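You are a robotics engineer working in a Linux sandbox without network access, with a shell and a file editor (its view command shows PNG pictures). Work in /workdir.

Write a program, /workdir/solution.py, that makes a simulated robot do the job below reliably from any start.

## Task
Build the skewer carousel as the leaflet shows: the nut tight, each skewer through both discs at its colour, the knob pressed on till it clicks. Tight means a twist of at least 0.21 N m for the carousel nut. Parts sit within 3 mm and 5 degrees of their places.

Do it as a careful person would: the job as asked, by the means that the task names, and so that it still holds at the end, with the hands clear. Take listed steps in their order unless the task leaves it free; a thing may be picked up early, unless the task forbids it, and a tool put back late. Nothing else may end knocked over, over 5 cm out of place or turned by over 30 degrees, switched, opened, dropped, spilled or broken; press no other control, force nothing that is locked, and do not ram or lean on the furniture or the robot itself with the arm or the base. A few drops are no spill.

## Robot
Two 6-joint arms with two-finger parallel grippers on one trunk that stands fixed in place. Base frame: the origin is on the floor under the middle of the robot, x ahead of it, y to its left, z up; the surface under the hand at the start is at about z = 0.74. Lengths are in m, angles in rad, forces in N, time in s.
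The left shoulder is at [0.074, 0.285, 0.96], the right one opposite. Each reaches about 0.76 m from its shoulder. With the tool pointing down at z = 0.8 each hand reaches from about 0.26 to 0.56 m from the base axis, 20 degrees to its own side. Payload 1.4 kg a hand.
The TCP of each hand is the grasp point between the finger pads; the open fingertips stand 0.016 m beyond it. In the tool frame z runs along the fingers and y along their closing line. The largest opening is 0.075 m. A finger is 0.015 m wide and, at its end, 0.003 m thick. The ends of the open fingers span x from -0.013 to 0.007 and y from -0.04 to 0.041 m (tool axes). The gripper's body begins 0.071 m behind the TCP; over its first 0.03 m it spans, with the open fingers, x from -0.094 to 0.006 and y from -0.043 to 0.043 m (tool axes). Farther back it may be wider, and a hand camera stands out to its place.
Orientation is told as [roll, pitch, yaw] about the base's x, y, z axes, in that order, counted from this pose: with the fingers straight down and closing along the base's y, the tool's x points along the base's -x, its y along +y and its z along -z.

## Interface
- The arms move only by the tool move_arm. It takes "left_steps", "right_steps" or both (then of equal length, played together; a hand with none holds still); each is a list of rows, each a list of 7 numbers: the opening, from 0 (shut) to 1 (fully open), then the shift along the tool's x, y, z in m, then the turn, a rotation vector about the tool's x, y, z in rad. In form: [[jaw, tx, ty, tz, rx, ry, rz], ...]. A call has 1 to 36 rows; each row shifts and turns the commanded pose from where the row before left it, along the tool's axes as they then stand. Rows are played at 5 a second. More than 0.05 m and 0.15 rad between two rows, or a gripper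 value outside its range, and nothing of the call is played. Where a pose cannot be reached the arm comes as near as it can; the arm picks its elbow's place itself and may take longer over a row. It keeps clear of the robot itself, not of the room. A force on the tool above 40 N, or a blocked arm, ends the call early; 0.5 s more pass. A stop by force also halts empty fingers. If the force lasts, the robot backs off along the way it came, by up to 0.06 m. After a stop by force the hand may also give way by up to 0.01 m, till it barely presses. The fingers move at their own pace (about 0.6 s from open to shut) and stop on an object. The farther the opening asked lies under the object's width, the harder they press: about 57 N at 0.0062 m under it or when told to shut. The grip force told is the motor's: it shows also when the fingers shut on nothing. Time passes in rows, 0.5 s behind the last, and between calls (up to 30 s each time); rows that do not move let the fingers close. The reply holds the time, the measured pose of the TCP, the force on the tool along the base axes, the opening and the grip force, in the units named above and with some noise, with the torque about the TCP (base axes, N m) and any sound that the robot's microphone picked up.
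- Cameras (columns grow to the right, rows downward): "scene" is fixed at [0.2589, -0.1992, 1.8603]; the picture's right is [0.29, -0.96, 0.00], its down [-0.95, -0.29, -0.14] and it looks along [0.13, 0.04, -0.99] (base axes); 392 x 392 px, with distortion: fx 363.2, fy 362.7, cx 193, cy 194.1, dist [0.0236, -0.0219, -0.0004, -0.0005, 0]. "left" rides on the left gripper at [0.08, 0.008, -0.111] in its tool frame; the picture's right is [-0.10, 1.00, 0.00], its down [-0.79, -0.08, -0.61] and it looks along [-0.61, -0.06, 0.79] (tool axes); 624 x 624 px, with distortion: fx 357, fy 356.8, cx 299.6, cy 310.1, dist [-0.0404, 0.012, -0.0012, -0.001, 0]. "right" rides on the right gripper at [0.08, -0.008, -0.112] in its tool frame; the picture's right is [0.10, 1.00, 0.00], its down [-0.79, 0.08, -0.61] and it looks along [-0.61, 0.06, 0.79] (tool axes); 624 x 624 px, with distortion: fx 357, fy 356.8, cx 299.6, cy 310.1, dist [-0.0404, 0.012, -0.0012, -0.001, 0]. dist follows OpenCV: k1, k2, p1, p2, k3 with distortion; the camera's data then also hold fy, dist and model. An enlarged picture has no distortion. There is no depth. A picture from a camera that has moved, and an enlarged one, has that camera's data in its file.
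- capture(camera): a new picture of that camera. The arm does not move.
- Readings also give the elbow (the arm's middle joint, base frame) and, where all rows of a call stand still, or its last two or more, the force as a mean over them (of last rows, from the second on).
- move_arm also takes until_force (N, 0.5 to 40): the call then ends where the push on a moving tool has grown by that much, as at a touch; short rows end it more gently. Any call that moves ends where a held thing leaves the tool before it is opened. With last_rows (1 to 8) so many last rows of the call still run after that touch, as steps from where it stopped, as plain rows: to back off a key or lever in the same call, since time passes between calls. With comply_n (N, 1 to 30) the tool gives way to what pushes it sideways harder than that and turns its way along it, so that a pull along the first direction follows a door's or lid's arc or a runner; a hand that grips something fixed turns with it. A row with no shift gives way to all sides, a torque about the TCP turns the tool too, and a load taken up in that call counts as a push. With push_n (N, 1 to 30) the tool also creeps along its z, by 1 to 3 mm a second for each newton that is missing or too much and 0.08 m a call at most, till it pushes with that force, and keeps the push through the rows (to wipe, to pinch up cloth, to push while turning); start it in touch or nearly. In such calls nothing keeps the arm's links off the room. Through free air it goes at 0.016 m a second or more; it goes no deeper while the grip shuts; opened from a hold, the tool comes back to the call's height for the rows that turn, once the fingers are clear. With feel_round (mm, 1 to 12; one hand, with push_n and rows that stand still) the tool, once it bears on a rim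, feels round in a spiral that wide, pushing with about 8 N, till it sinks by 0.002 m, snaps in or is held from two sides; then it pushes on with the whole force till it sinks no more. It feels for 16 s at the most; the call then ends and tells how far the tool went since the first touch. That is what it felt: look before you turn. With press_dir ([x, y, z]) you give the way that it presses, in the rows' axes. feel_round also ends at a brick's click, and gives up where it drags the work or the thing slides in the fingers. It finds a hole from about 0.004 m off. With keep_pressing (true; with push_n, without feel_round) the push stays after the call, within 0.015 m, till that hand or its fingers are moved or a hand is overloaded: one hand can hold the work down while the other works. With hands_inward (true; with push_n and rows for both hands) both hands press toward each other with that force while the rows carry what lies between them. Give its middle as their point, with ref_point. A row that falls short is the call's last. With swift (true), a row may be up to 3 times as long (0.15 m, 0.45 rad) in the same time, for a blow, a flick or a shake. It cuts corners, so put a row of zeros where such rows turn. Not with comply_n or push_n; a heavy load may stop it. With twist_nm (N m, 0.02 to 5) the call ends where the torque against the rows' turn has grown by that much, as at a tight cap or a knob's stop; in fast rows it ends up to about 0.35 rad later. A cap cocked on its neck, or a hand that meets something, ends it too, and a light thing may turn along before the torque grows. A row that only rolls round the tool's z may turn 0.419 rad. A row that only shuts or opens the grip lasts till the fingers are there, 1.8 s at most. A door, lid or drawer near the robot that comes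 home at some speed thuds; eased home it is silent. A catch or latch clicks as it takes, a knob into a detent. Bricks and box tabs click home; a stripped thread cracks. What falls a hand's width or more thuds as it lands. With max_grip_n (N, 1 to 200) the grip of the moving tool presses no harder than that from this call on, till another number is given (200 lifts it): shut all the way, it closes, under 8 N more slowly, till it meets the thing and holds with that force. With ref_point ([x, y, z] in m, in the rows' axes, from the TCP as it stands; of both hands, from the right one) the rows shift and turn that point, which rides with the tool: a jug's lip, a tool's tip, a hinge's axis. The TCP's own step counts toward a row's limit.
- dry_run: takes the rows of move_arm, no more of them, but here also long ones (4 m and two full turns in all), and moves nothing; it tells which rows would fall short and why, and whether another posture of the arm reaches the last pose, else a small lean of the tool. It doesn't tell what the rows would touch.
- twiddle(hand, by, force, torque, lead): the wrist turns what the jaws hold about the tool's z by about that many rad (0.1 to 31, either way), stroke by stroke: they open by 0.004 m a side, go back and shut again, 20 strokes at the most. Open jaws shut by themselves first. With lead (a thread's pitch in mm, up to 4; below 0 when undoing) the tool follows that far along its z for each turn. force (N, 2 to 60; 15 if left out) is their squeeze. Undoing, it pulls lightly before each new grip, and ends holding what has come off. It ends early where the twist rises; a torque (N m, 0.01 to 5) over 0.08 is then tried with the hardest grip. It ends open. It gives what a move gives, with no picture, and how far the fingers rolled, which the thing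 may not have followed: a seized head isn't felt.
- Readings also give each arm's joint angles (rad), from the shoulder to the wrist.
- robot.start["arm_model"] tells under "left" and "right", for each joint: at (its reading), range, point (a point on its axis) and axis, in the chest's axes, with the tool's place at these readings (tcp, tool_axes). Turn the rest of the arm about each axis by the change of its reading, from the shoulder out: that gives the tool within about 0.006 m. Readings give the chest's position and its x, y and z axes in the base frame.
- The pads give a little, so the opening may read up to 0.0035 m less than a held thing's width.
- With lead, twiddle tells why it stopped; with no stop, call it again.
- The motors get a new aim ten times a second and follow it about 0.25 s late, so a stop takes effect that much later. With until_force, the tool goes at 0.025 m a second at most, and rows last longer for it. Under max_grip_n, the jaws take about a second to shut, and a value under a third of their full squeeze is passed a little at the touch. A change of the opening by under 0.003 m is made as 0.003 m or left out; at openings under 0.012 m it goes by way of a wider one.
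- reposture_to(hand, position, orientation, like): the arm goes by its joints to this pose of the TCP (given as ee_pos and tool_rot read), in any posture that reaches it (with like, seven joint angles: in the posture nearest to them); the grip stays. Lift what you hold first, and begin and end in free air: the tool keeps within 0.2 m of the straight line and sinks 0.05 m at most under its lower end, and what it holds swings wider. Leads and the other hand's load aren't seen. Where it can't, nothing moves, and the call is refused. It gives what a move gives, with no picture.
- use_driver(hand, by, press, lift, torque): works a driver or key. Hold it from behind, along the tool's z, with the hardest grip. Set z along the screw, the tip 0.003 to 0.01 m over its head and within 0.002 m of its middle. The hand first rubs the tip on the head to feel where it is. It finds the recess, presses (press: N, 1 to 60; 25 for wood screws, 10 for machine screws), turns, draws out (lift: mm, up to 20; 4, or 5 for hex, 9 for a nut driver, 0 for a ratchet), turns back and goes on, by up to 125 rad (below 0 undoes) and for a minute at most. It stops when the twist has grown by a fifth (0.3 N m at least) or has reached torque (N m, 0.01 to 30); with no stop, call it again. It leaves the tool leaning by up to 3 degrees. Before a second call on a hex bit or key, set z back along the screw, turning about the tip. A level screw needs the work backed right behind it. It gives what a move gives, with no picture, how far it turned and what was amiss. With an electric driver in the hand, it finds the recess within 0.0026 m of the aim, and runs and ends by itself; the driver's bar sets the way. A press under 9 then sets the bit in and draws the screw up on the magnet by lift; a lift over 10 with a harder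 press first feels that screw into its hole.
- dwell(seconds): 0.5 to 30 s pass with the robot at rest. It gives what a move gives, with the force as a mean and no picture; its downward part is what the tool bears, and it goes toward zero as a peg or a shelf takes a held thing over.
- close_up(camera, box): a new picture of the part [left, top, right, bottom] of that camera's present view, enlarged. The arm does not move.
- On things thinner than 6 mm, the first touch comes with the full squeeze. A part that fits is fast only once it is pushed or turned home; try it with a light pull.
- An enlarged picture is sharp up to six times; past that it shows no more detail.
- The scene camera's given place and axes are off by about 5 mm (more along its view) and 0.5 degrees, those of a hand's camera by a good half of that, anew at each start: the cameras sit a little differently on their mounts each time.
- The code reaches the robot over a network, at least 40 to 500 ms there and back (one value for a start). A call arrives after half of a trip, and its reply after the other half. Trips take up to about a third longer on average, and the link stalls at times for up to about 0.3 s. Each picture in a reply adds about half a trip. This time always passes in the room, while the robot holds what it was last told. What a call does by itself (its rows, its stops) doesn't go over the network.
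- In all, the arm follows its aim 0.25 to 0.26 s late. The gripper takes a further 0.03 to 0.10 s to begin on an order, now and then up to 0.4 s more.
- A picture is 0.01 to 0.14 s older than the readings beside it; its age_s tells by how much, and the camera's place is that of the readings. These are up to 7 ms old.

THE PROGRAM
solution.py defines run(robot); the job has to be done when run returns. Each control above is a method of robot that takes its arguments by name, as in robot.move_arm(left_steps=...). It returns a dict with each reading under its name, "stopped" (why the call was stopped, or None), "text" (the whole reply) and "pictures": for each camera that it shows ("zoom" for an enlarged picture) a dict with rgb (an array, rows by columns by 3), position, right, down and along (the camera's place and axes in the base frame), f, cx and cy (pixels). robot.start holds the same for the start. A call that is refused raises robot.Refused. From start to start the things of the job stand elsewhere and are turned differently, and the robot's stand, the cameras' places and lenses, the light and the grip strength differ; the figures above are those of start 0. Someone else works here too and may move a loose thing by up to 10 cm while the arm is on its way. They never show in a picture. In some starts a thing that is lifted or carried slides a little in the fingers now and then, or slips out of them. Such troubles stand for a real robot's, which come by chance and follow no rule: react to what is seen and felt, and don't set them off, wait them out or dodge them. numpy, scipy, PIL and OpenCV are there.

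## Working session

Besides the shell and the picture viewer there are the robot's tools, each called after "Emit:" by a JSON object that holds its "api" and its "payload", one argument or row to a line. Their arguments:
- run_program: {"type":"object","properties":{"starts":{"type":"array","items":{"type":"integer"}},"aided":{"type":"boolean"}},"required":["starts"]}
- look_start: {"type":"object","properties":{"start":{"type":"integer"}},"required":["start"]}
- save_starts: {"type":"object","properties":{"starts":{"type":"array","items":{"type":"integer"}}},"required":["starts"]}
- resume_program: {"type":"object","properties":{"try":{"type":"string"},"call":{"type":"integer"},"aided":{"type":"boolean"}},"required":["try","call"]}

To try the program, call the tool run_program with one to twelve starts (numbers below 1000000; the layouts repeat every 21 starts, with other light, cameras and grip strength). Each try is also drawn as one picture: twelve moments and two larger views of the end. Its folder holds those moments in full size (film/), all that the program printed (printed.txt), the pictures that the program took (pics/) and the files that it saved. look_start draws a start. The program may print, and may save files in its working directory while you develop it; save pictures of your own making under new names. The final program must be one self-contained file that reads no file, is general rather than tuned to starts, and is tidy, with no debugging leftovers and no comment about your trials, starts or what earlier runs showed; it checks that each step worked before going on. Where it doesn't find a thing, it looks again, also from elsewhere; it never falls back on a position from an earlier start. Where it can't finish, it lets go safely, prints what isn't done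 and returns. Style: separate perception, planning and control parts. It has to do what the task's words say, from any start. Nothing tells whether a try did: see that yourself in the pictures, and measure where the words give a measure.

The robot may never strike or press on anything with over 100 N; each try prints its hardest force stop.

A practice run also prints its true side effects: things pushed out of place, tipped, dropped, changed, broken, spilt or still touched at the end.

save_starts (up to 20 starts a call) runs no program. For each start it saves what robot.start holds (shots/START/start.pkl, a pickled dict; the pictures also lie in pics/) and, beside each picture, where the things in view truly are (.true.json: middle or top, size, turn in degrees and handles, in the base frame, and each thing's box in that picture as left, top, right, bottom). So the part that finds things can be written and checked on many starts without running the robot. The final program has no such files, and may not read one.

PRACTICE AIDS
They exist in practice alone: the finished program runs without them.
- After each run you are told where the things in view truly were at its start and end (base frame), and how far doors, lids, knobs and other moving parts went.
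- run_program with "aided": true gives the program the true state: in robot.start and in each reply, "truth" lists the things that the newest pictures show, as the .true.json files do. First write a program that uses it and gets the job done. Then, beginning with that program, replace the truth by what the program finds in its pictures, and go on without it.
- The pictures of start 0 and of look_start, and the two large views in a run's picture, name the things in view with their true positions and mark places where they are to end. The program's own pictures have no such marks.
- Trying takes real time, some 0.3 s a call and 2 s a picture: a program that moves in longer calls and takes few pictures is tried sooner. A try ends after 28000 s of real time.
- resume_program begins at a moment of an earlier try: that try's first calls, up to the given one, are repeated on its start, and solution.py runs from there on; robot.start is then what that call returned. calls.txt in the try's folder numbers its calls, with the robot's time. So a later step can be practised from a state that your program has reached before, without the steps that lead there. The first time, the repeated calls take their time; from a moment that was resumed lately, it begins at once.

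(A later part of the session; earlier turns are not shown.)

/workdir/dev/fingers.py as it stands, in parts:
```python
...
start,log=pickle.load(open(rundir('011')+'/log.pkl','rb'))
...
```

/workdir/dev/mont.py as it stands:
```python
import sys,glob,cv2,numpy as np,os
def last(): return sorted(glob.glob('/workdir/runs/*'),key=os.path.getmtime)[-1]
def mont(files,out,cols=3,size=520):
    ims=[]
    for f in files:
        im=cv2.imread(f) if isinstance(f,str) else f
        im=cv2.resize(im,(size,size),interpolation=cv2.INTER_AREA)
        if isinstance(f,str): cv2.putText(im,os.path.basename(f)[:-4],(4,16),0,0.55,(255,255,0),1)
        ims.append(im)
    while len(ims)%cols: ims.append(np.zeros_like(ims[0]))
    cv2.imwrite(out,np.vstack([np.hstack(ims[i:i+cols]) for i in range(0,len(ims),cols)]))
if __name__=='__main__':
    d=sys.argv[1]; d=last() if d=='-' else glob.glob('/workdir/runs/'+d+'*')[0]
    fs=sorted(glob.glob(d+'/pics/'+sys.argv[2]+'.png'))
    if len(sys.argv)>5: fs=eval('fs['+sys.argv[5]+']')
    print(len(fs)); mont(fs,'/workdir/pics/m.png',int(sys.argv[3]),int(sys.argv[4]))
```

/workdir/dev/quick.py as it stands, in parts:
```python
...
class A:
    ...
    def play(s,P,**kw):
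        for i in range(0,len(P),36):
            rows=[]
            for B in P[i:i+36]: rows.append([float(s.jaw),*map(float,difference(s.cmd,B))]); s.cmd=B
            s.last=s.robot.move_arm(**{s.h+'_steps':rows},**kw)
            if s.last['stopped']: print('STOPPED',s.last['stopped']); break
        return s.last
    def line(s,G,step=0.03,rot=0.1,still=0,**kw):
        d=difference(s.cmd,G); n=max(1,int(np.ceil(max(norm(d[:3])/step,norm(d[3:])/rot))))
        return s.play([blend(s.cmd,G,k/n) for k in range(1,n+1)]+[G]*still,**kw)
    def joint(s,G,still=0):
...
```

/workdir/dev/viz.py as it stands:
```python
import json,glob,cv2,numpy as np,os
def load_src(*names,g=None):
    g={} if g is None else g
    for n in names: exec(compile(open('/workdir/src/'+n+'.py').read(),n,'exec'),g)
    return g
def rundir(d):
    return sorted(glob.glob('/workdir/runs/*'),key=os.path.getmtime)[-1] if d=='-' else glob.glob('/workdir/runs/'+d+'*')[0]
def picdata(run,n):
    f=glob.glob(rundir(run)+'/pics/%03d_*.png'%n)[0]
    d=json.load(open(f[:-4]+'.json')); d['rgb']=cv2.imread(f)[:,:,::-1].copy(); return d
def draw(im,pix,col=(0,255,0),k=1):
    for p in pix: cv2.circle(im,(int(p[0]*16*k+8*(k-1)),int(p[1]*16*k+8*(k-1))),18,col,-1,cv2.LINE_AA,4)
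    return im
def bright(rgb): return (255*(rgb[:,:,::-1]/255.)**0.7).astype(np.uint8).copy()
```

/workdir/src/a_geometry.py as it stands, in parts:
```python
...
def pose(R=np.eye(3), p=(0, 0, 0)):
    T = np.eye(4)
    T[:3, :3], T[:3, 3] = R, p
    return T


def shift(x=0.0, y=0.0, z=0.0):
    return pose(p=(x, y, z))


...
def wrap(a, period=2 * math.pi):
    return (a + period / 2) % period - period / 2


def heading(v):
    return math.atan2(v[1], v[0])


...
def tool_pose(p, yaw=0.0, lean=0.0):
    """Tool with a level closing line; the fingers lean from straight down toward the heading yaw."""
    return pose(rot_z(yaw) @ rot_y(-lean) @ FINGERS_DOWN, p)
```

View /workdir/start0/pics/000_scene.png

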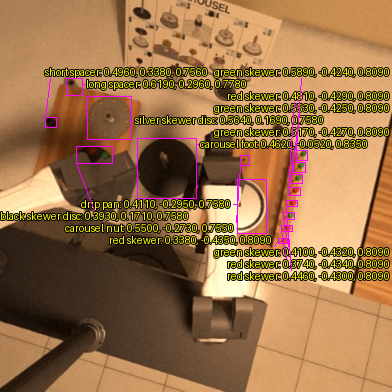

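```bash
cd /workdir; cat dev/fingers.py; cat dev/kinfit2.py; python3 -c "
import pickle,json
s=pickle.load(open('shots/0/start.pkl','rb'))
print(s.keys()); print(s['text'][:3000]); print(json.dumps(s['arm_model'])[:2500])
print(open('shots/0/pics/000_scene.true.json').read()[:3000])
"; ls runs/005_start15 runs/005_start15/film
```

```text
from quick import *
from mont import mont
from scipy.optimize import least_squares
np.set_printoptions(precision=2,suppress=True,linewidth=220)
def model(p,gap):
    xa,ya,za,yb,zb,yc,xd,zd,xe,ze,xf,zf=p; g=gap*500; L=[]
    for s in (1,-1):
        A_=(xa,s*(g+ya),za); B=(xa,s*(g+yb),zb); C=(xa,s*(g+yc),-40)
        L+=[(A_,B),(B,C),((xa,s*g,16),(xd,s*g,16)),((xd,s*g,16),(xe,s*g,ze)),((xa,s*g,16.),(xa,s*(g+ya),za+1))]
    sh=Shape([(0,0,''),(0.01,0,'')],L); sh.radius=0.02; return sh
def undist(d):
    K=np.array([[d['f'],0,d['cx']],[0,d['fy'],d['cy']],[0,0,1]]); K2=np.array([[2*d['f'],0,2*(d['cx']-140)],[0,2*d['f'],2*(d['cy']-200)],[0,0,1]])
    m=cv2.initUndistortRectifyMap(K,np.array(d['dist']),None,K2,(700,500),cv2.CV_32FC1)
    return Picture(dict(d,rgb=cv2.remap(d['rgb'],*m,cv2.INTER_CUBIC),f=K2[0,0],cx=K2[0,2],cy=K2[1,2]))
p=np.array([6,2.5,15,6,-12,19,-2,16,-40,-21,0,0.]); V=[]
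for s in sorted(map(int,os.listdir('/workdir/shots'))):
    d=pickle.load(open(f'/workdir/shots/{s}/start.pkl','rb'))
    for h in ('left','right'):
        pic=undist(d['pictures'][h]); V.append((pic,inverse(pic.camera)@read_pose(d,h),d[h+'_finger_gap'],h))
start,log=pickle.load(open(rundir('011')+'/log.pkl','rb'))
Z=[(Picture(z),inverse(Picture(z).camera)@read_pose(r,h),r[h+'_finger_gap'],h) for h,r,z in log]
info=spread(.003,.005)
for it in range(5):
    rows=[];rhs=[];D=[];N=np.eye(12)*0.05;b=np.zeros(12);sc=[]
    for pic,T0,gap,h in V+[Z[2],Z[7]]:
        f=search_shape([pic],model(p,gap),[T0],0.008,info,tries=2)[0]; sc.append(f.score)
        if f.score<0.35: continue
        o=Outline(pic,model(p,gap),f.T,pitch=5); off,cl=o.responses(pic,5); m=cl*np.exp(-.5*(off/2.5)**2); w=m.sum(1)/(m.sum(1)+.15)/4; e=(m*off).sum(1)/(m.sum(1)+1e-9)
        Jp=np.zeros((len(e),12)); L0=model(p,gap).lines
        for j in range(12):
            q=p.copy(); q[j]+=1; L1=model(q,gap).lines
            for g,(l0,l1) in enumerate(zip(L0,L1)):
                k=o.edge==g; t=((o.points[k]-l0[0])@(l0[1]-l0[0])/norm(l0[1]-l0[0])**2)[:,None]
                Jp[k,j]=(o.jacobian[k,:3]*((l1[0]-l0[0])*(1-t)+(l1[1]-l0[1])*t)).sum(1)
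        aw=difference(T0,f.T); D.append(aw); J=o.jacobian
        Hxx=J.T@(J*w[:,None])+info; Hxp=J.T@(Jp*w[:,None]); bx=J.T@(w*e)-info@aw
        N+=Jp.T@(Jp*w[:,None])-Hxp.T@np.linalg.solve(Hxx,Hxp); b+=Jp.T@(w*e)-Hxp.T@np.linalg.solve(Hxx,bx)
    N[np.arange(12),np.arange(12)]+=[0,0,1e4,0,0,0,0,1e4,1e4,0,1e4,1e4]
    p+=np.linalg.solve(N,b); print(p,'score',np.percentile(sc,[5,50]),len(D),'mean',np.mean(D,0)*1000,'sd',np.std(D,0)*1000)
ims=[]
for pic,T0,gap,h in [Z[2],Z[7],Z[3],V[6],V[7]]:
    f=search_shape([pic],model(p,gap),[T0],0.008,info,tries=2)[0]; print(h,f.score,difference(inverse(T0),inverse(f.T))*1000); ims.append(draw(bright(pic.rgb),Outline(pic,model(p,gap),f.T).pixels))
mont(ims[:4],'/workdir/pics/m.png',4,480)
from quick import *
import copy
from scipy.optimize import least_squares
np.set_printoptions(precision=2,suppress=True,linewidth=220)
for run in ['008_start3','008_start9']:
    d=rundir(run); start,log=pickle.load(open(d+'/log.pkl','rb')); out=pickle.load(open(d+'/fits.pkl','rb'))
    for h in ['left','right']:
        kin=Linkage(start,h); D=[(e,o) for e,o in zip(log,out) if e['h']==h]
        M=np.mean([difference(inverse(D[0][0]['T'])@D[0][1][4],inverse(e['T'])@o[4]) for e,o in D],0); M=inverse(D[0][0]['T'])@D[0][1][4]@twist(M)
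        if run=='008_start3': print(h,M[:3,3]*1000,M[:3,:3].T*100, 'reading noise',np.std([difference(M,inverse(e['T'])@o[4]) for e,o in D],0)*1000)
        Q=np.array([kin.joints(o[4]@inverse(M)) for e,o in D]); sg=np.sign(np.diff(Q,axis=0,prepend=[kin.joints(tool_pose([0.3,kin.base[1],1.0]))]))
        names=sorted(set(e['name'] for e,o in D)); q0=np.array([0,.5,1.3,1,0,0])
        def res(x,mode,raw=False):
            k=copy.copy(kin); dq=x[:6]+x[12:18]*sg
            if 'g' in mode: dq=dq+x[18:24]*(Q-q0)
            if 'f' in mode:
                T,P,Ax=kin.frames(Q); c=T[:,:3,3]+T[:,:3,:3]@[-.04,0,-.1]; dq=dq+x[18:24]*np.einsum('nij,nij->ni',Ax,np.cross(c[:,None]-P,[0,0,-1.]))*4
            if 'l' in mode: k.upper+=x[24]*.1; k.fore+=x[25]*.1; k.neck+=x[26]*.1; k.base=k.base+[0,0,x[27]*.1]
            C=k.tool(Q+dq)@M@twist(x[6:12]); r=[]
            for (e,o),c in zip(D,C):
                i=names.index(e['name']); W=o[3]@twist(np.r_[x[30+4*i:33+4*i],0,0,x[33+4*i]])
                dd=difference(W,c@o[0]); r.append(np.r_[dd[:3]*1000,dd[3:]/DEG])
            if raw: return np.array(r)
            return np.r_[(np.array(r)*[2,2,2,6,6,3]).ravel(),x[:6]/0.05,x[6:9]/.003,x[9:12]/.006,x[12:30]/.03,x[30:]/np.tile([.0005,.0005,.0002,.006],2)]
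        for mode in ['','g','f','l']:
            x=least_squares(res,np.zeros(38),args=(mode,),x_scale=0.01).x
            print(' ',mode or '-','rms',np.sqrt((res(x,mode,True)**2).mean(0)),'off',x[:6]/DEG,'mt',x[6:9]*1000,'ex',(x[18:24] if mode!='l' else x[24:28])*100)
dict_keys(['stopped', 'text', 'clock', 'left_ee_pos', 'left_tool_rot', 'left_ft_force', 'left_ft_torque', 'left_finger_gap', 'left_grasp_force', 'left_joint angles', 'left_elbow', 'right_ee_pos', 'right_tool_rot', 'right_ft_force', 'right_ft_torque', 'right_finger_gap', 'right_grasp_force', 'right_joint angles', 'right_elbow', 'chest position', 'chest axes', 'pictures', 'arm_model'])
clock: 0.0
left_ee_pos: [0.2727, 0.0275, 0.9857]
left_tool_rot: [0.0, -0.005, -0.005]
left_ft_force: [-0.2, 0.1, -0.2]
left_ft_torque: [-0.01, -0.01, 0.01]
left_finger_gap: 0.0751
left_grasp_force: 0.0
left_joint angles: [0.817, 0.398, 0.0, 1.321, 1.417, 1.576, 0.812]
left_elbow: [0.1439, 0.211, 1.2028]
right_ee_pos: [0.3382, -0.2041, 0.9856]
right_tool_rot: [0.007, -0.004, 0.005]
right_ft_force: [-0.1, 0.7, 0.0]
right_ft_torque: [0.02, 0.01, -0.02]
right_finger_gap: 0.0751
right_grasp_force: 0.1
right_joint angles: [0.286, 0.241, 0.0, 1.532, 1.363, 1.566, 0.283]
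right_elbow: [0.14, -0.276, 1.2158]
chest position: [-0.0001, 0.0, 0.9601]
chest axes: [[1.0, 0.0, 0.0], [0.0, 1.0, 0.0], [0.0, 0.0, 1.0]]
{"left": {"at": [0.81734, 0.39881, 0.0, 1.32174, 1.41773, 1.57551, 0.81193], "range": [[-2.58309, 3.01942], [-1.53589, 2.05949], [0.0, 0.0], [0.03491, 3.05433], [-1.53589, 1.53589], [0.03491, 3.10669], [-2.05949, 2.05949]], "point": [[0.06, 0.3, -0.0409], [0.0737, 0.2854, 0.0], [0.0737, 0.2854, 0.0], [0.1438, 0.2106, 0.2433], [0.3156, 0.0274, 0.2661], [0.3429, -0.0016, 0.1922], [0.316, 0.0273, 0.1568]], "axis": [[0.0, 0.0, -1.0], [0.7293, 0.6841, 0.0], [0.0, 0.0, 0.0], [0.7293, 0.6841, 0.0], [0.7293, 0.6841, 0.0], [0.6841, -0.7293, 0.0034], [-0.0058, -0.0007, 1.0]], "slides": [false, false, false, false, false, false, false], "tcp": [0.2728, 0.0276, 0.0256], "tool_axes": [[-1.0, 0.0054, -0.0058], [0.0054, 1.0, 0.0008], [0.0058, 0.0007, -1.0]]}, "right": {"at": [0.28693, 0.24103, 0.0, 1.5317, 1.36345, 1.56469, 0.28187], "range": [[-2.58309, 3.01942], [-1.53589, 2.05949], [0.0, 0.0], [0.03491, 3.05433], [-1.53589, 1.53589], [0.03491, 3.10669], [-2.05949, 2.05949]], "point": [[0.06, -0.3, -0.0409], [0.0792, -0.2943, 0.0], [0.0792, -0.2943, 0.0], [0.1396, -0.2765, 0.2564], [0.3814, -0.2052, 0.266], [0.4196, -0.1939, 0.1922], [0.3819, -0.2048, 0.1567]], "axis": [[0.0, 0.0, 1.0], [-0.283, 0.9591, 0.0], [0.0, 0.0, 0.0], [-0.283, 0.9591, 0.0], [-0.283, 0.9591, 0.0], [-0.9591, -0.283, -0.0054], [0.0035, 0.0074, -1.0]], "slides": [false, false, false, false, false, false, false], "tcp": [0.3383, -0.2041, 0.0256], "tool_axes": [[-1.0, -0.005, -0.0035], [-0.005, 1.0, 0.0073], [0.0035, 0.0074, -1.0]]}}
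{"time_s": 0.0, "things": [{"name": "carousel foot", "centre": [0.462, -0.052, 0.835], "size": [0.188, 0.188, 0.19], "yaw": -88.0, "tilt": 0, "foot_top_z": [0.74, 0.93], "box": [137, 138, 196, 198]}, {"name": "drip pan", "centre": [0.411, -0.295, 0.758], "size": [0.166, 0.166, 0.02], "yaw": 16.0, "tilt": 0, "foot_top_z": [0.748, 0.768], "box": [237, 179, 266, 233]}, {"name": "short spacer", "centre": [0.496, 0.338, 0.756], "size": [0.03, 0.03, 0.016], "yaw": -105.0, "tilt": 0, "foot_top_z": [0.748, 0.764], "box": [45, 117, 56, 127]}, {"name": "silver skewer disc", "centre": [0.564, 0.169, 0.758], "size": [0.14, 0.14, 0.02], "yaw": -86.0, "tilt": 0, "foot_top_z": [0.748, 0.768], "box": [87, 96, 131, 139]}, {"name": "long spacer", "centre": [0.619, 0.296, 0.778], "size": [0.028, 0.028, 0.06], "yaw": -16.0, "tilt": 0, "foot_top_z": [0.748, 0.808], "box": [66, 78, 82, 95]}, {"name": "black skewer disc", "centre": [0.393, 0.171, 0.758], "size": [0.14, 0.14, 0.02], "yaw": 16.0, "tilt": 0, "foot_top_z": [0.748, 0.768], "box": [76, 146, 112, 163]}, {"name": "brass collar", "centre": [0.315, 0.294, 0.755], "size": [0.036, 0.036, 0.014], "yaw": 178.0, "tilt": 0, "foot_top_z": [0.748, 0.762]}, {"name": "red skewer", "centre": [0.338, -0.435, 0.809], "size": [0.015, 0.015, 0.122], "yaw": -87.0, "tilt": 1, "foot_top_z": [0.748, 0.87], "box": [278, 238, 288, 243]}, {"name": "green skewer", "centre": [0.41, -0.432, 0.809], "size": [0.015, 0.015, 0.122], "yaw": -87.0, "tilt": 1, "foot_top_z": [0.748, 0.87], "box": [283, 212, 294, 219]}, {"name": "red skewer", "centre": [0.374, -0.434, 0.809], "size": [0.015, 0.015, 0.122], "yaw": -87.0, "tilt": 1, "foot_top_z": [0.748, 0.87], "box": [281, 225, 292, 231]}, {"name": "green skewer", "centre": [0.517, -0.427, 0.809], "size": [0.015, 0.015,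 0.122], "yaw": -87.0, "tilt": 1, "foot_top_z": [0.748, 0.87], "box": [291, 174, 302, 183]}, {"name": "red skewer", "centre": [0.446, -0.43, 0.809], "size": [0.015, 0.015, 0.122], "yaw": -87.0, "tilt": 1, "foot_top_z": [0.748, 0.87], "box": [286, 200, 297, 206]}, {"name": "green skewer", "centre": [0.553, -0.425, 0.809], "size": [0.015, 0.015, 0.122], "yaw": -87.0, "tilt": 1, "foot_top_z": [0.748, 0.87], "box": [293, 162, 305, 172]}, {"name": "red skewer", "centre": [0.481, -0.429, 0.809], "size": [0.015, 0.015, 0.122], "yaw": -87.0, "tilt": 1, "foot_top_z": [0.748, 0.87], "box": [288, 187, 300, 195]}, {"name": "green skewer", "centre": [0.589, -0.424, 0.809], "size": [0.015, 0.015, 0.122], "yaw": -87.0, "tilt": 1, "foot_top_z": [0.748, 0.87], "box": [296, 150, 307, 160]}, {"name": "carousel nut", "centre": [0.55, -0.273, 0.755], "size": [0.03, 0.03, 0.015], "yaw": 122.0, "tilt": 0, "foot_top_z": [0.748, 0.763], "box": [240, 155, 249, 165]}]}
runs/005_start15:
calls.txt
film
film.png
pics
printed.txt
solution.py

runs/005_start15/film:
00_0s.png
01_6s.png
02_11s.png
03_11s.png
04_17s.png
05_24s.png
06_29s.png
07_34s.png
08_39s.png
09_39s.png
10_45s.png
11_49s.png
```

```bash
cd /workdir; python3 dev/mont.py 005 '*' 5 380
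```

```text
30
```

View /workdir/pics/m.png

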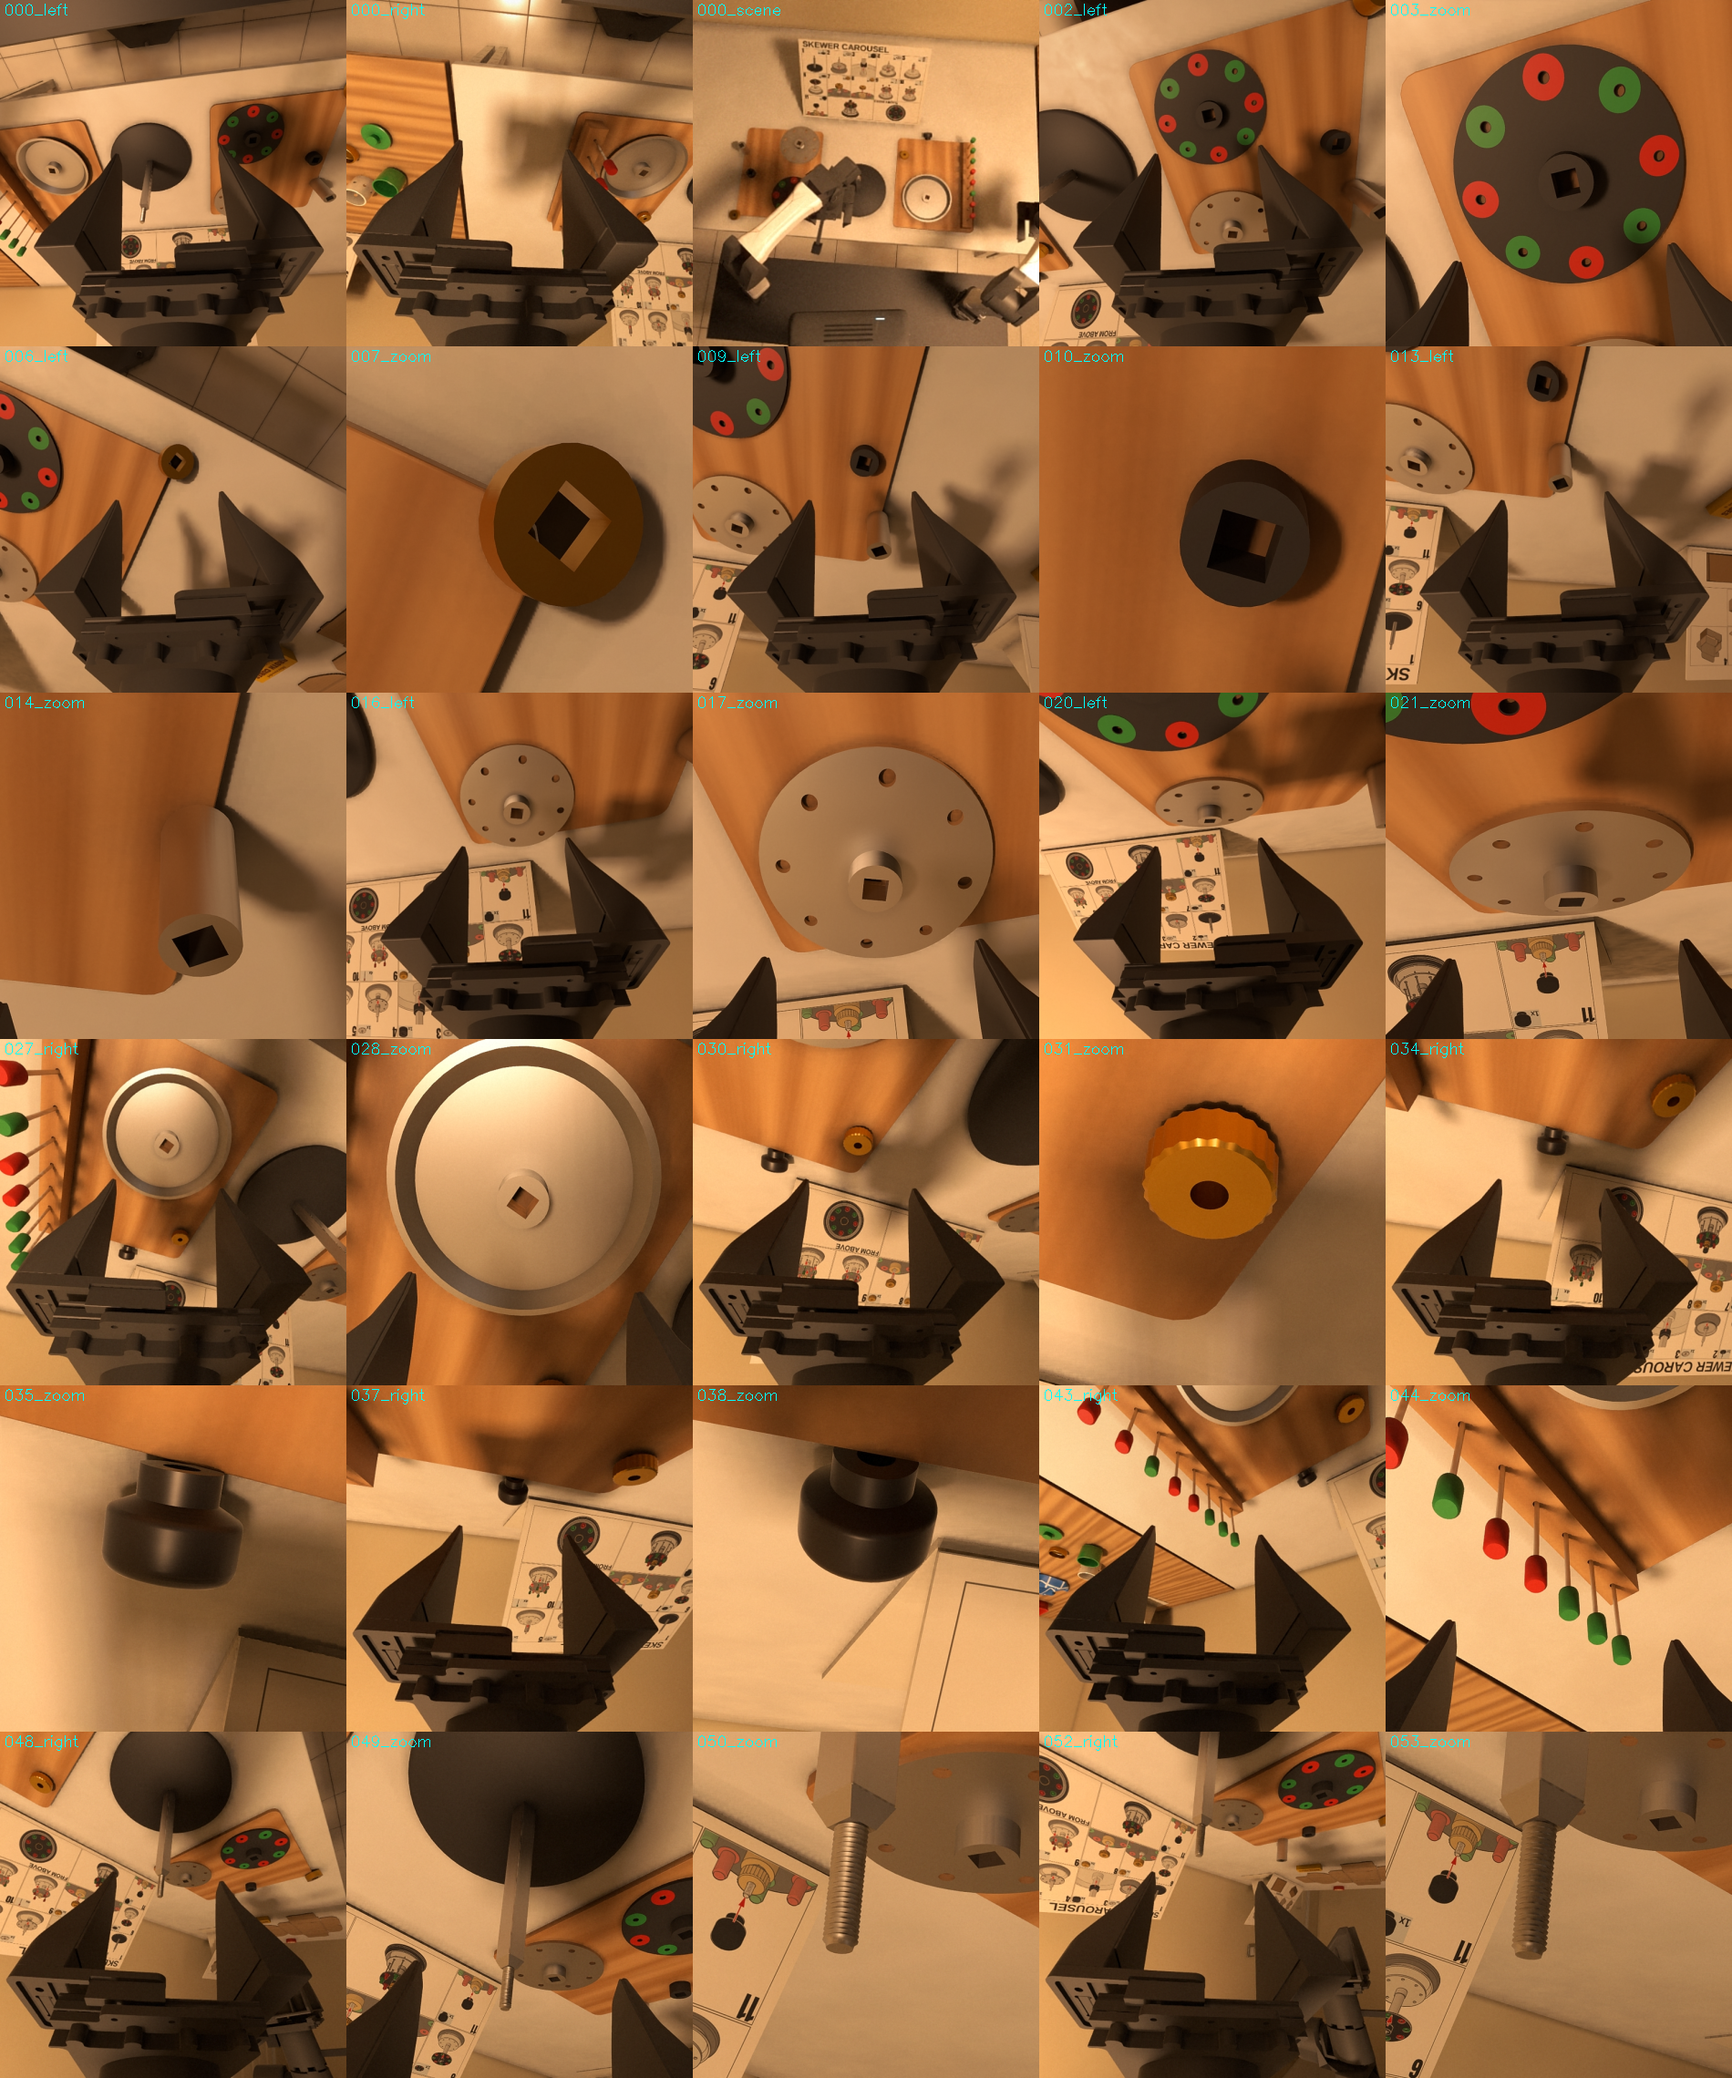

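```bash
cd /workdir; python3 - <<'E'
import json,glob,numpy as np
for s in range(20):
    T={}
    for f in glob.glob(f'shots/{s}/pics/*.true.json'):
        for t in json.load(open(f))['things']: T.setdefault(t['name'],t)
    c=np.array(T['carousel foot']['centre'][:2])
    print(s,c,T['carousel foot']['yaw'],'L %.3f R %.3f'%(np.hypot(*(c-[.06,.3])),np.hypot(*(c-[.06,-.3]))),{k[:6]:(np.array(T[k]['centre'][:2])-c).round(2).tolist() for k in ('drip pan','black skewer disc','silver skewer disc') if k in T})
E
cat > solution.py <<'E'
import sys; sys.path.insert(0,'/workdir/dev')
from quick import *
def run(robot):
    t={x['name']:x for x in robot.start['truth']}['carousel foot']; c=np.array(t['centre']); print(t)
    R=A(robot,'right'); L=A(robot,'left')
    L.joint(tool_pose([0.25,0.35,1.05],0,0.3))
    h=heading(c-R.k.base); y=h+wrap(t['yaw']*DEG-h,np.pi/2); print('yaw',h,y)
    G=tool_pose([c[0],c[1],0.87],y,45*DEG); back=np.array([np.cos(y),np.sin(y),0])
    R.joint(pose(p=-0.07*back+[0,0,0.12])@G); R.line(pose(p=-0.07*back)@G); R.line(G)
    robot.capture(camera='right')
    R.jaw=0; r=R.play([G]*5); print(r['text'])
    robot.capture(camera='right')
    print('F0',robot.dwell(seconds=1)['text'])
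    R.line(shift(z=0.03)@G,step=0.005); print('F1',robot.dwell(seconds=1)['text']); robot.capture(camera='right')
    H=tool_pose([c[0]-0.08,c[1],0.90],y-0.6,45*DEG); R.line(H,step=0.01,rot=0.05); print('F2',robot.dwell(seconds=1)['text'])
    R.line(shift(z=-0.03)@H,step=0.003); print('F3',robot.dwell(seconds=1)['text'])
    R.jaw=1; R.play([R.cmd]*4); R.line(R.cmd@shift(z=-0.08)); robot.capture(camera='right'); robot.capture(camera='scene')
E
```

```text
0 [ 0.462 -0.052] -88.0 L 0.534 R 0.472 {'drip p': [-0.05, -0.24], 'black ': [-0.07, 0.22], 'silver': [0.1, 0.22]}
1 [ 0.459 -0.022] -177.0 L 0.513 R 0.486 {'drip p': [-0.11, -0.25], 'black ': [-0.09, 0.24], 'silver': [0.07, 0.24]}
2 [0.505 0.136] 6.0 L 0.474 R 0.623 {'drip p': [-0.11, -0.22], 'black ': [-0.15, 0.21], 'silver': [0.02, 0.2]}
3 [0.435 0.004] -85.0 L 0.478 R 0.483 {'drip p': [0.0, -0.23], 'black ': [-0.08, 0.22], 'silver': [0.11, 0.22]}
4 [ 0.476 -0.012] -86.0 L 0.520 R 0.506 {'drip p': [-0.08, -0.24], 'black ': [-0.12, 0.23], 'silver': [0.07, 0.22]}
5 [0.472 0.022] -89.0 L 0.497 R 0.523 {'drip p': [-0.09, -0.24], 'black ': [-0.09, 0.25], 'silver': [0.07, 0.22]}
6 [0.512 0.146] -85.0 L 0.478 R 0.635 {'drip p': [-0.12, -0.25], 'black ': [-0.12, 0.24], 'silver': [0.05, 0.24]}
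7 [0.529 0.033] 176.0 L 0.540 R 0.575 {'drip p': [-0.15, -0.26], 'black ': [-0.16, 0.22], 'silver': [0.01, 0.21]}
8 [ 0.43  -0.055] -86.0 L 0.513 R 0.444 {'drip p': [-0.07, -0.24], 'black ': [-0.12, 0.23], 'silver': [0.05, 0.24]}
9 [ 0.554 -0.007] 82.0 L 0.582 R 0.574 {'drip p': [-0.16, -0.24], 'black ': [-0.19, 0.22], 'silver': [-0.02, 0.22]}
10 [ 0.424 -0.067] 91.0 L 0.517 R 0.432 {'drip p': [-0.02, -0.26], 'black ': [-0.06, 0.21], 'silver': [0.12, 0.2]}
11 [ 0.43 -0.02] -89.0 L 0.489 R 0.464 {'drip p': [-0.13, -0.23], 'black ': [-0.12, 0.27], 'silver': [0.04, 0.25]}
12 [ 0.409 -0.012] -87.0 L 0.468 R 0.452 {'drip p': [-0.13, -0.27], 'black ': [-0.08, 0.22], 'silver': [0.09, 0.22]}
13 [ 0.494 -0.009] -91.0 L 0.533 R 0.523 {'drip p': [-0.12, -0.24], 'black ': [-0.12, 0.2], 'silver': [0.05, 0.22]}
14 [0.502 0.141] 7.0 L 0.470 R 0.624 {'drip p': [-0.11, -0.23], 'black ': [-0.12, 0.21], 'silver': [0.05, 0.22]}
15 [0.423 0.035] -178.0 L 0.449 R 0.494 {'drip p': [-0.01, -0.23], 'black ': [-0.04, 0.22], 'silver': [0.15, 0.22]}
16 [0.489 0.046] -92.0 L 0.499 R 0.551 {'drip p': [-0.1, -0.25], 'black ': [-0.08, 0.22], 'silver': [0.08, 0.22]}
17 [0.492 0.147] 180.0 L 0.458 R 0.622 {'drip p': [-0.14, -0.24], 'black ': [-0.12, 0.22], 'silver': [0.07, 0.23]}
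18 [0.484 0.088] -13.0 L 0.474 R 0.575 {'drip p': [-0.08, -0.24], 'black ': [-0.16, 0.24], 'silver': [0.06, 0.27]}
19 [0.517 0.051] -91.0 L 0.520 R 0.576 {'drip p': [-0.2, -0.21], 'black ': [-0.16, 0.2], 'silver': [0.01, 0.2]}
```

Emit:
{"api": "run_program", "payload": {
  "starts": [0],
  "aided": true
}}

```text
start 0: the program ran to its end; ended at 29 s after 19 calls; force stops 0; side effects: none; picture: runs/012_start0/film.png
truly, at the start (base frame, m): carousel foot middle [0.462, -0.052, 0.835], turned -88.0 degrees; drip pan middle [0.411, -0.295, 0.758], turned 16.0 degrees; short spacer middle [0.496, 0.338, 0.756], turned -105.0 degrees; silver skewer disc middle [0.564, 0.169, 0.758], turned -86.0 degrees; long spacer middle [0.619, 0.296, 0.778], turned -16.0 degrees; black skewer disc middle [0.393, 0.171, 0.758], turned 16.0 degrees; brass collar middle [0.315, 0.294, 0.755], turned 178.0 degrees; red skewer middle [0.338, -0.435, 0.809], turned -87.0 degrees; green skewer middle [0.41, -0.432, 0.809], turned -87.0 degrees; red skewer middle [0.374, -0.434, 0.809], turned -87.0 degrees; green skewer middle [0.517, -0.427, 0.809], turned -87.0 degrees; red skewer middle [0.446, -0.43, 0.809], turned -87.0 degrees; green skewer middle [0.553, -0.425, 0.809], turned -87.0 degrees; red skewer middle [0.481, -0.429, 0.809], turned -87.0 degrees; green skewer middle [0.589, -0.424, 0.809], turned -87.0 degrees; carousel nut middle [0.55, -0.273, 0.755], turned 122.0 degrees
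truly, at the end (base frame, m): carousel foot middle [0.364, -0.058, 0.835], turned -122.0 degrees; drip pan middle [0.411, -0.295, 0.758], turned 16.0 degrees; short spacer middle [0.496, 0.338, 0.756], turned -105.0 degrees; silver skewer disc middle [0.564, 0.169, 0.758], turned -86.0 degrees; long spacer middle [0.619, 0.296, 0.778], turned -16.0 degrees; black skewer disc middle [0.393, 0.171, 0.758], turned 16.0 degrees; brass collar middle [0.315, 0.294, 0.755], turned 178.0 degrees; red skewer middle [0.338, -0.435, 0.809], turned -87.0 degrees; green skewer middle [0.41, -0.432, 0.809], turned -87.0 degrees; red skewer middle [0.374, -0.434, 0.809], turned -87.0 degrees; green skewer middle [0.517, -0.427, 0.809], turned -87.0 degrees; red skewer middle [0.446, -0.43, 0.809], turned -87.0 degrees; green skewer middle [0.553, -0.425, 0.809], turned -87.0 degrees; red skewer middle [0.481, -0.429, 0.809], turned -87.0 degrees; green skewer middle [0.589, -0.424, 0.809], turned -87.0 degrees; carousel nut middle [0.55, -0.273, 0.755], turned 122.0 degrees
 0.0001, 0.9601]
chest axes: [[1.0, 0.0, 0.0], [0.0, 1.0, -0.0001], [0.0, 0.0001, 1.0]]
F1 clock: 15.7
left_ee_pos: [0.2491, 0.3512, 1.0507]
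left_tool_rot: [0.001, -0.297, 0.004]
left_ft_force: [-0.3, 1.0, 0.8]
left_mean force: [0.59, 0.04, 0.56]
left_ft_torque: [0.04, 0.03, 0.0]
left_finger_gap: 0.0751
left_grasp_force: 0.1
left_joint angles: [-0.271, -0.342, 0.0, 1.81, 1.388, 1.494, -0.258]
left_elbow: [-0.006, 0.282, 1.2091]
right_ee_pos: [0.4461, -0.0542, 0.8754]
right_tool_rot: [-0.009, -0.696, 0.042]
right_ft_force: [1.2, 1.7, -23.4]
right_mean force: [2.22, 2.08, -22.53]
right_ft_torque: [0.43, -0.64, -0.11]
right_finger_gap: 0.0139
right_grasp_force: 57.1
right_joint angles: [0.661, 0.421, 0.0, 1.833, 0.295, 1.96, 0.503]
right_elbow: [0.161, -0.221, 1.2009]
chest position: [0.0002, 0.0, 0.9601]
chest axes: [[1.0, 0.0, -0.0003], [0.0, 1.0, 0.0], [0.0003, 0.0, 1.0]]
F2 clock: 20.6
left_ee_pos: [0.2491, 0.3512, 1.0506]
left_tool_rot: [0.001, -0.297, 0.002]
left_ft_force: [0.8, 0.4, 0.2]
left_mean force: [0.65, -0.24, 0.59]
left_ft_torque: [0.03, 0.02, 0.05]
left_finger_gap: 0.0751
left_grasp_force: 0.0
left_joint angles: [-0.272, -0.342, 0.0, 1.81, 1.388, 1.494, -0.258]
left_elbow: [-0.006, 0.282, 1.2091]
right_ee_pos: [0.3648, -0.0435, 0.8798]
right_tool_rot: [-0.014, -0.663, -0.548]
right_ft_force: [-1.1, -2.4, -21.6]
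right_mean force: [-1.01, -2.06, -21.88]
right_ft_torque: [0.11, -0.16, 0.05]
right_finger_gap: 0.0139
right_grasp_force: 57.2
right_joint angles: [0.869, 0.468, 0.0, 1.681, 0.89, 2.229, 1.388]
right_elbow: [0.1498, -0.194, 1.1961]
chest position: [0.0001, 0.0, 0.9601]
chest axes: [[1.0, 0.0, -0.0003], [0.0, 1.0, 0.0], [0.0003, 0.0, 1.0]]
F3 clock: 25.0
left_ee_pos: [0.2491, 0.3512, 1.0506]
left_tool_rot: [0.001, -0.297, 0.002]
left_ft_force: [-0.3, -0.1, 0.5]
left_mean force: [0.43, 0.14, 0.49]
left_ft_torque: [0.0, 0.02, 0.03]
left_finger_gap: 0.0751
left_grasp_force: 0.1
left_joint angles: [-0.272, -0.342, 0.0, 1.81, 1.388, 1.494, -0.258]
left_elbow: [-0.006, 0.282, 1.2091]
right_ee_pos: [0.3645, -0.049, 0.8658]
right_tool_rot: [-0.025, -0.688, -0.552]
right_ft_force: [-7.2, -3.8, 10.1]
right_mean force: [-7.14, -4.21, 10.41]
right_ft_torque: [1.99, 0.21, 0.41]
right_finger_gap: 0.0144
right_grasp_force: 56.8
right_joint angles: [0.871, 0.483, 0.0, 1.726, 0.845, 2.255, 1.401]
right_elbow: [0.152, -0.1909, 1.1941]
chest position: [-0.0004, -0.0002, 0.9601]
chest axes: [[1.0, 0.0, 0.0003], [0.0, 1.0, 0.0002], [-0.0003, -0.0002, 1.0]]
```

```bash
cd /workdir; grep -E "^F|right_mean|right_ee|right_tool|right_ft_t|Sound|sound|heard" runs/012_start0/printed.txt; cat runs/012_start0/calls.txt | cut -c1-200
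```

```text
right_ee_pos: [0.4625, -0.0457, 0.8708]
right_tool_rot: [0.038, -0.789, 0.022]
right_mean force: [1.16, 3.88, 0.77]
right_ft_torque: [-0.64, 0.38, -0.19]
F0 clock: 12.1
right_ee_pos: [0.4625, -0.0457, 0.8708]
right_tool_rot: [0.038, -0.789, 0.022]
right_mean force: [3.39, 6.21, 0.81]
right_ft_torque: [-0.64, 0.39, -0.18]
F1 clock: 15.7
right_ee_pos: [0.4461, -0.0542, 0.8754]
right_tool_rot: [-0.009, -0.696, 0.042]
right_mean force: [2.22, 2.08, -22.53]
right_ft_torque: [0.43, -0.64, -0.11]
F2 clock: 20.6
right_ee_pos: [0.3648, -0.0435, 0.8798]
right_tool_rot: [-0.014, -0.663, -0.548]
right_mean force: [-1.01, -2.06, -21.88]
right_ft_torque: [0.11, -0.16, 0.05]
F3 clock: 25.0
right_ee_pos: [0.3645, -0.049, 0.8658]
right_tool_rot: [-0.025, -0.688, -0.552]
right_mean force: [-7.14, -4.21, 10.41]
right_ft_torque: [1.99, 0.21, 0.41]
1 3.2 s move_arm
2 5.2 s move_arm
3 6.8 s move_arm
4 8.0 s move_arm
5 8.1 s capture
6 10.2 s move_arm
7 10.4 s capture
8 12.1 s dwell
9 14.1 s move_arm
10 15.7 s dwell
11 15.8 s capture
12 19.0 s move_arm
13 20.6 s dwell
14 23.4 s move_arm
15 25.0 s dwell
16 26.9 s move_arm
17 28.1 s move_arm
18 28.2 s capture
19 28.4 s capture
```

View /workdir/runs/012_start0/film.png

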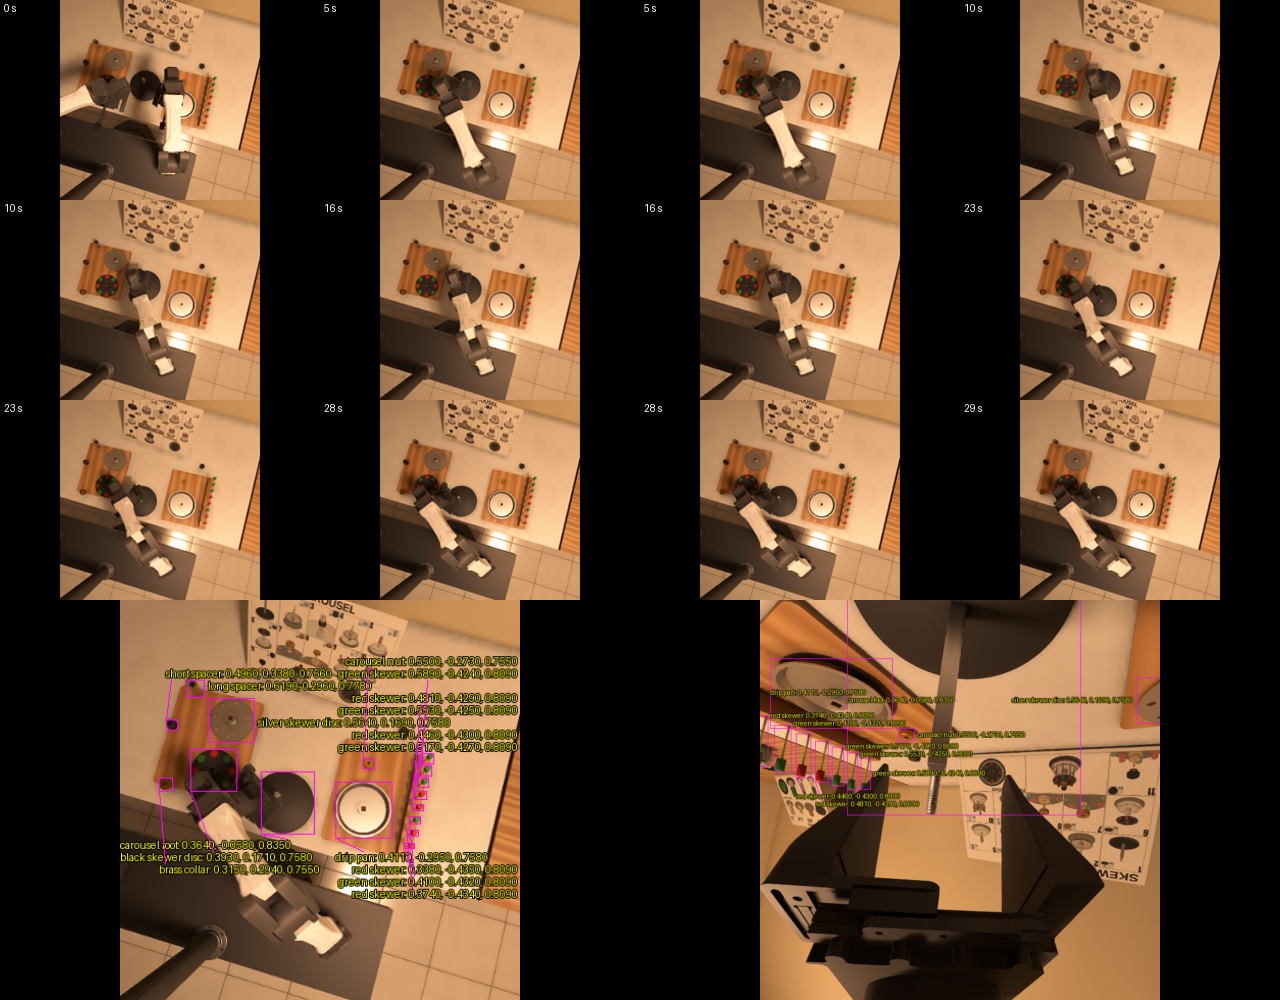

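```bash
cd /workdir; cat > dev/ortho.py <<'E'
from quick import *
from mont import mont
ims=[]
for s in range(20):
    d=pickle.load(open(f'/workdir/shots/{s}/start.pkl','rb'))['pictures']['scene']
    X,Y=np.meshgrid(np.linspace(0.85,0.15,350),np.linspace(0.65,-0.55,600),indexing='ij')
    P=np.stack([X,Y,0*X+0.744],-1)-d['position']; R=np.array([d['right'],d['down'],d['along']]); C=P@R.T
    K=np.array([[d['f'],0,d['cx']],[0,d['fy'],d['cy']],[0,0,1]])
    uv=cv2.projectPoints(C.reshape(-1,3),np.zeros(3),np.zeros(3),K,np.array(d['dist'],float))[0].reshape(350,600,2).astype(np.float32)
    im=cv2.remap(d['rgb'][:,:,::-1],uv,None,cv2.INTER_CUBIC); cv2.line(im,(0,300),(600,300),(255,0,0),1); cv2.putText(im,str(s),(5,25),0,.9,(255,255,0),2)
    ims.append(cv2.resize(im,(450,262),interpolation=cv2.INTER_AREA))
    T={}
    for f in glob.glob(f'/workdir/shots/{s}/pics/*.true.json'):
        for t in json.load(open(f))['things']: T.setdefault(t['name'],t)
    print(s,[(k,t['centre'][:2],t['size'],t['yaw']) for k,t in T.items() if not any(w in k for w in('disc','spacer','collar','nut','pan','foot','d skewer','n skewer'))])
cv2.imwrite('/workdir/pics/m.png',np.vstack([np.hstack(ims[i:i+4]) for i in range(0,20,4)]))
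E
cd dev; python3 ortho.py
```

```text
0 []
1 []
2 []
3 []
4 []
5 []
6 []
7 []
8 []
9 []
10 []
11 []
12 []
13 []
14 []
15 []
16 []
17 []
18 []
19 []
```

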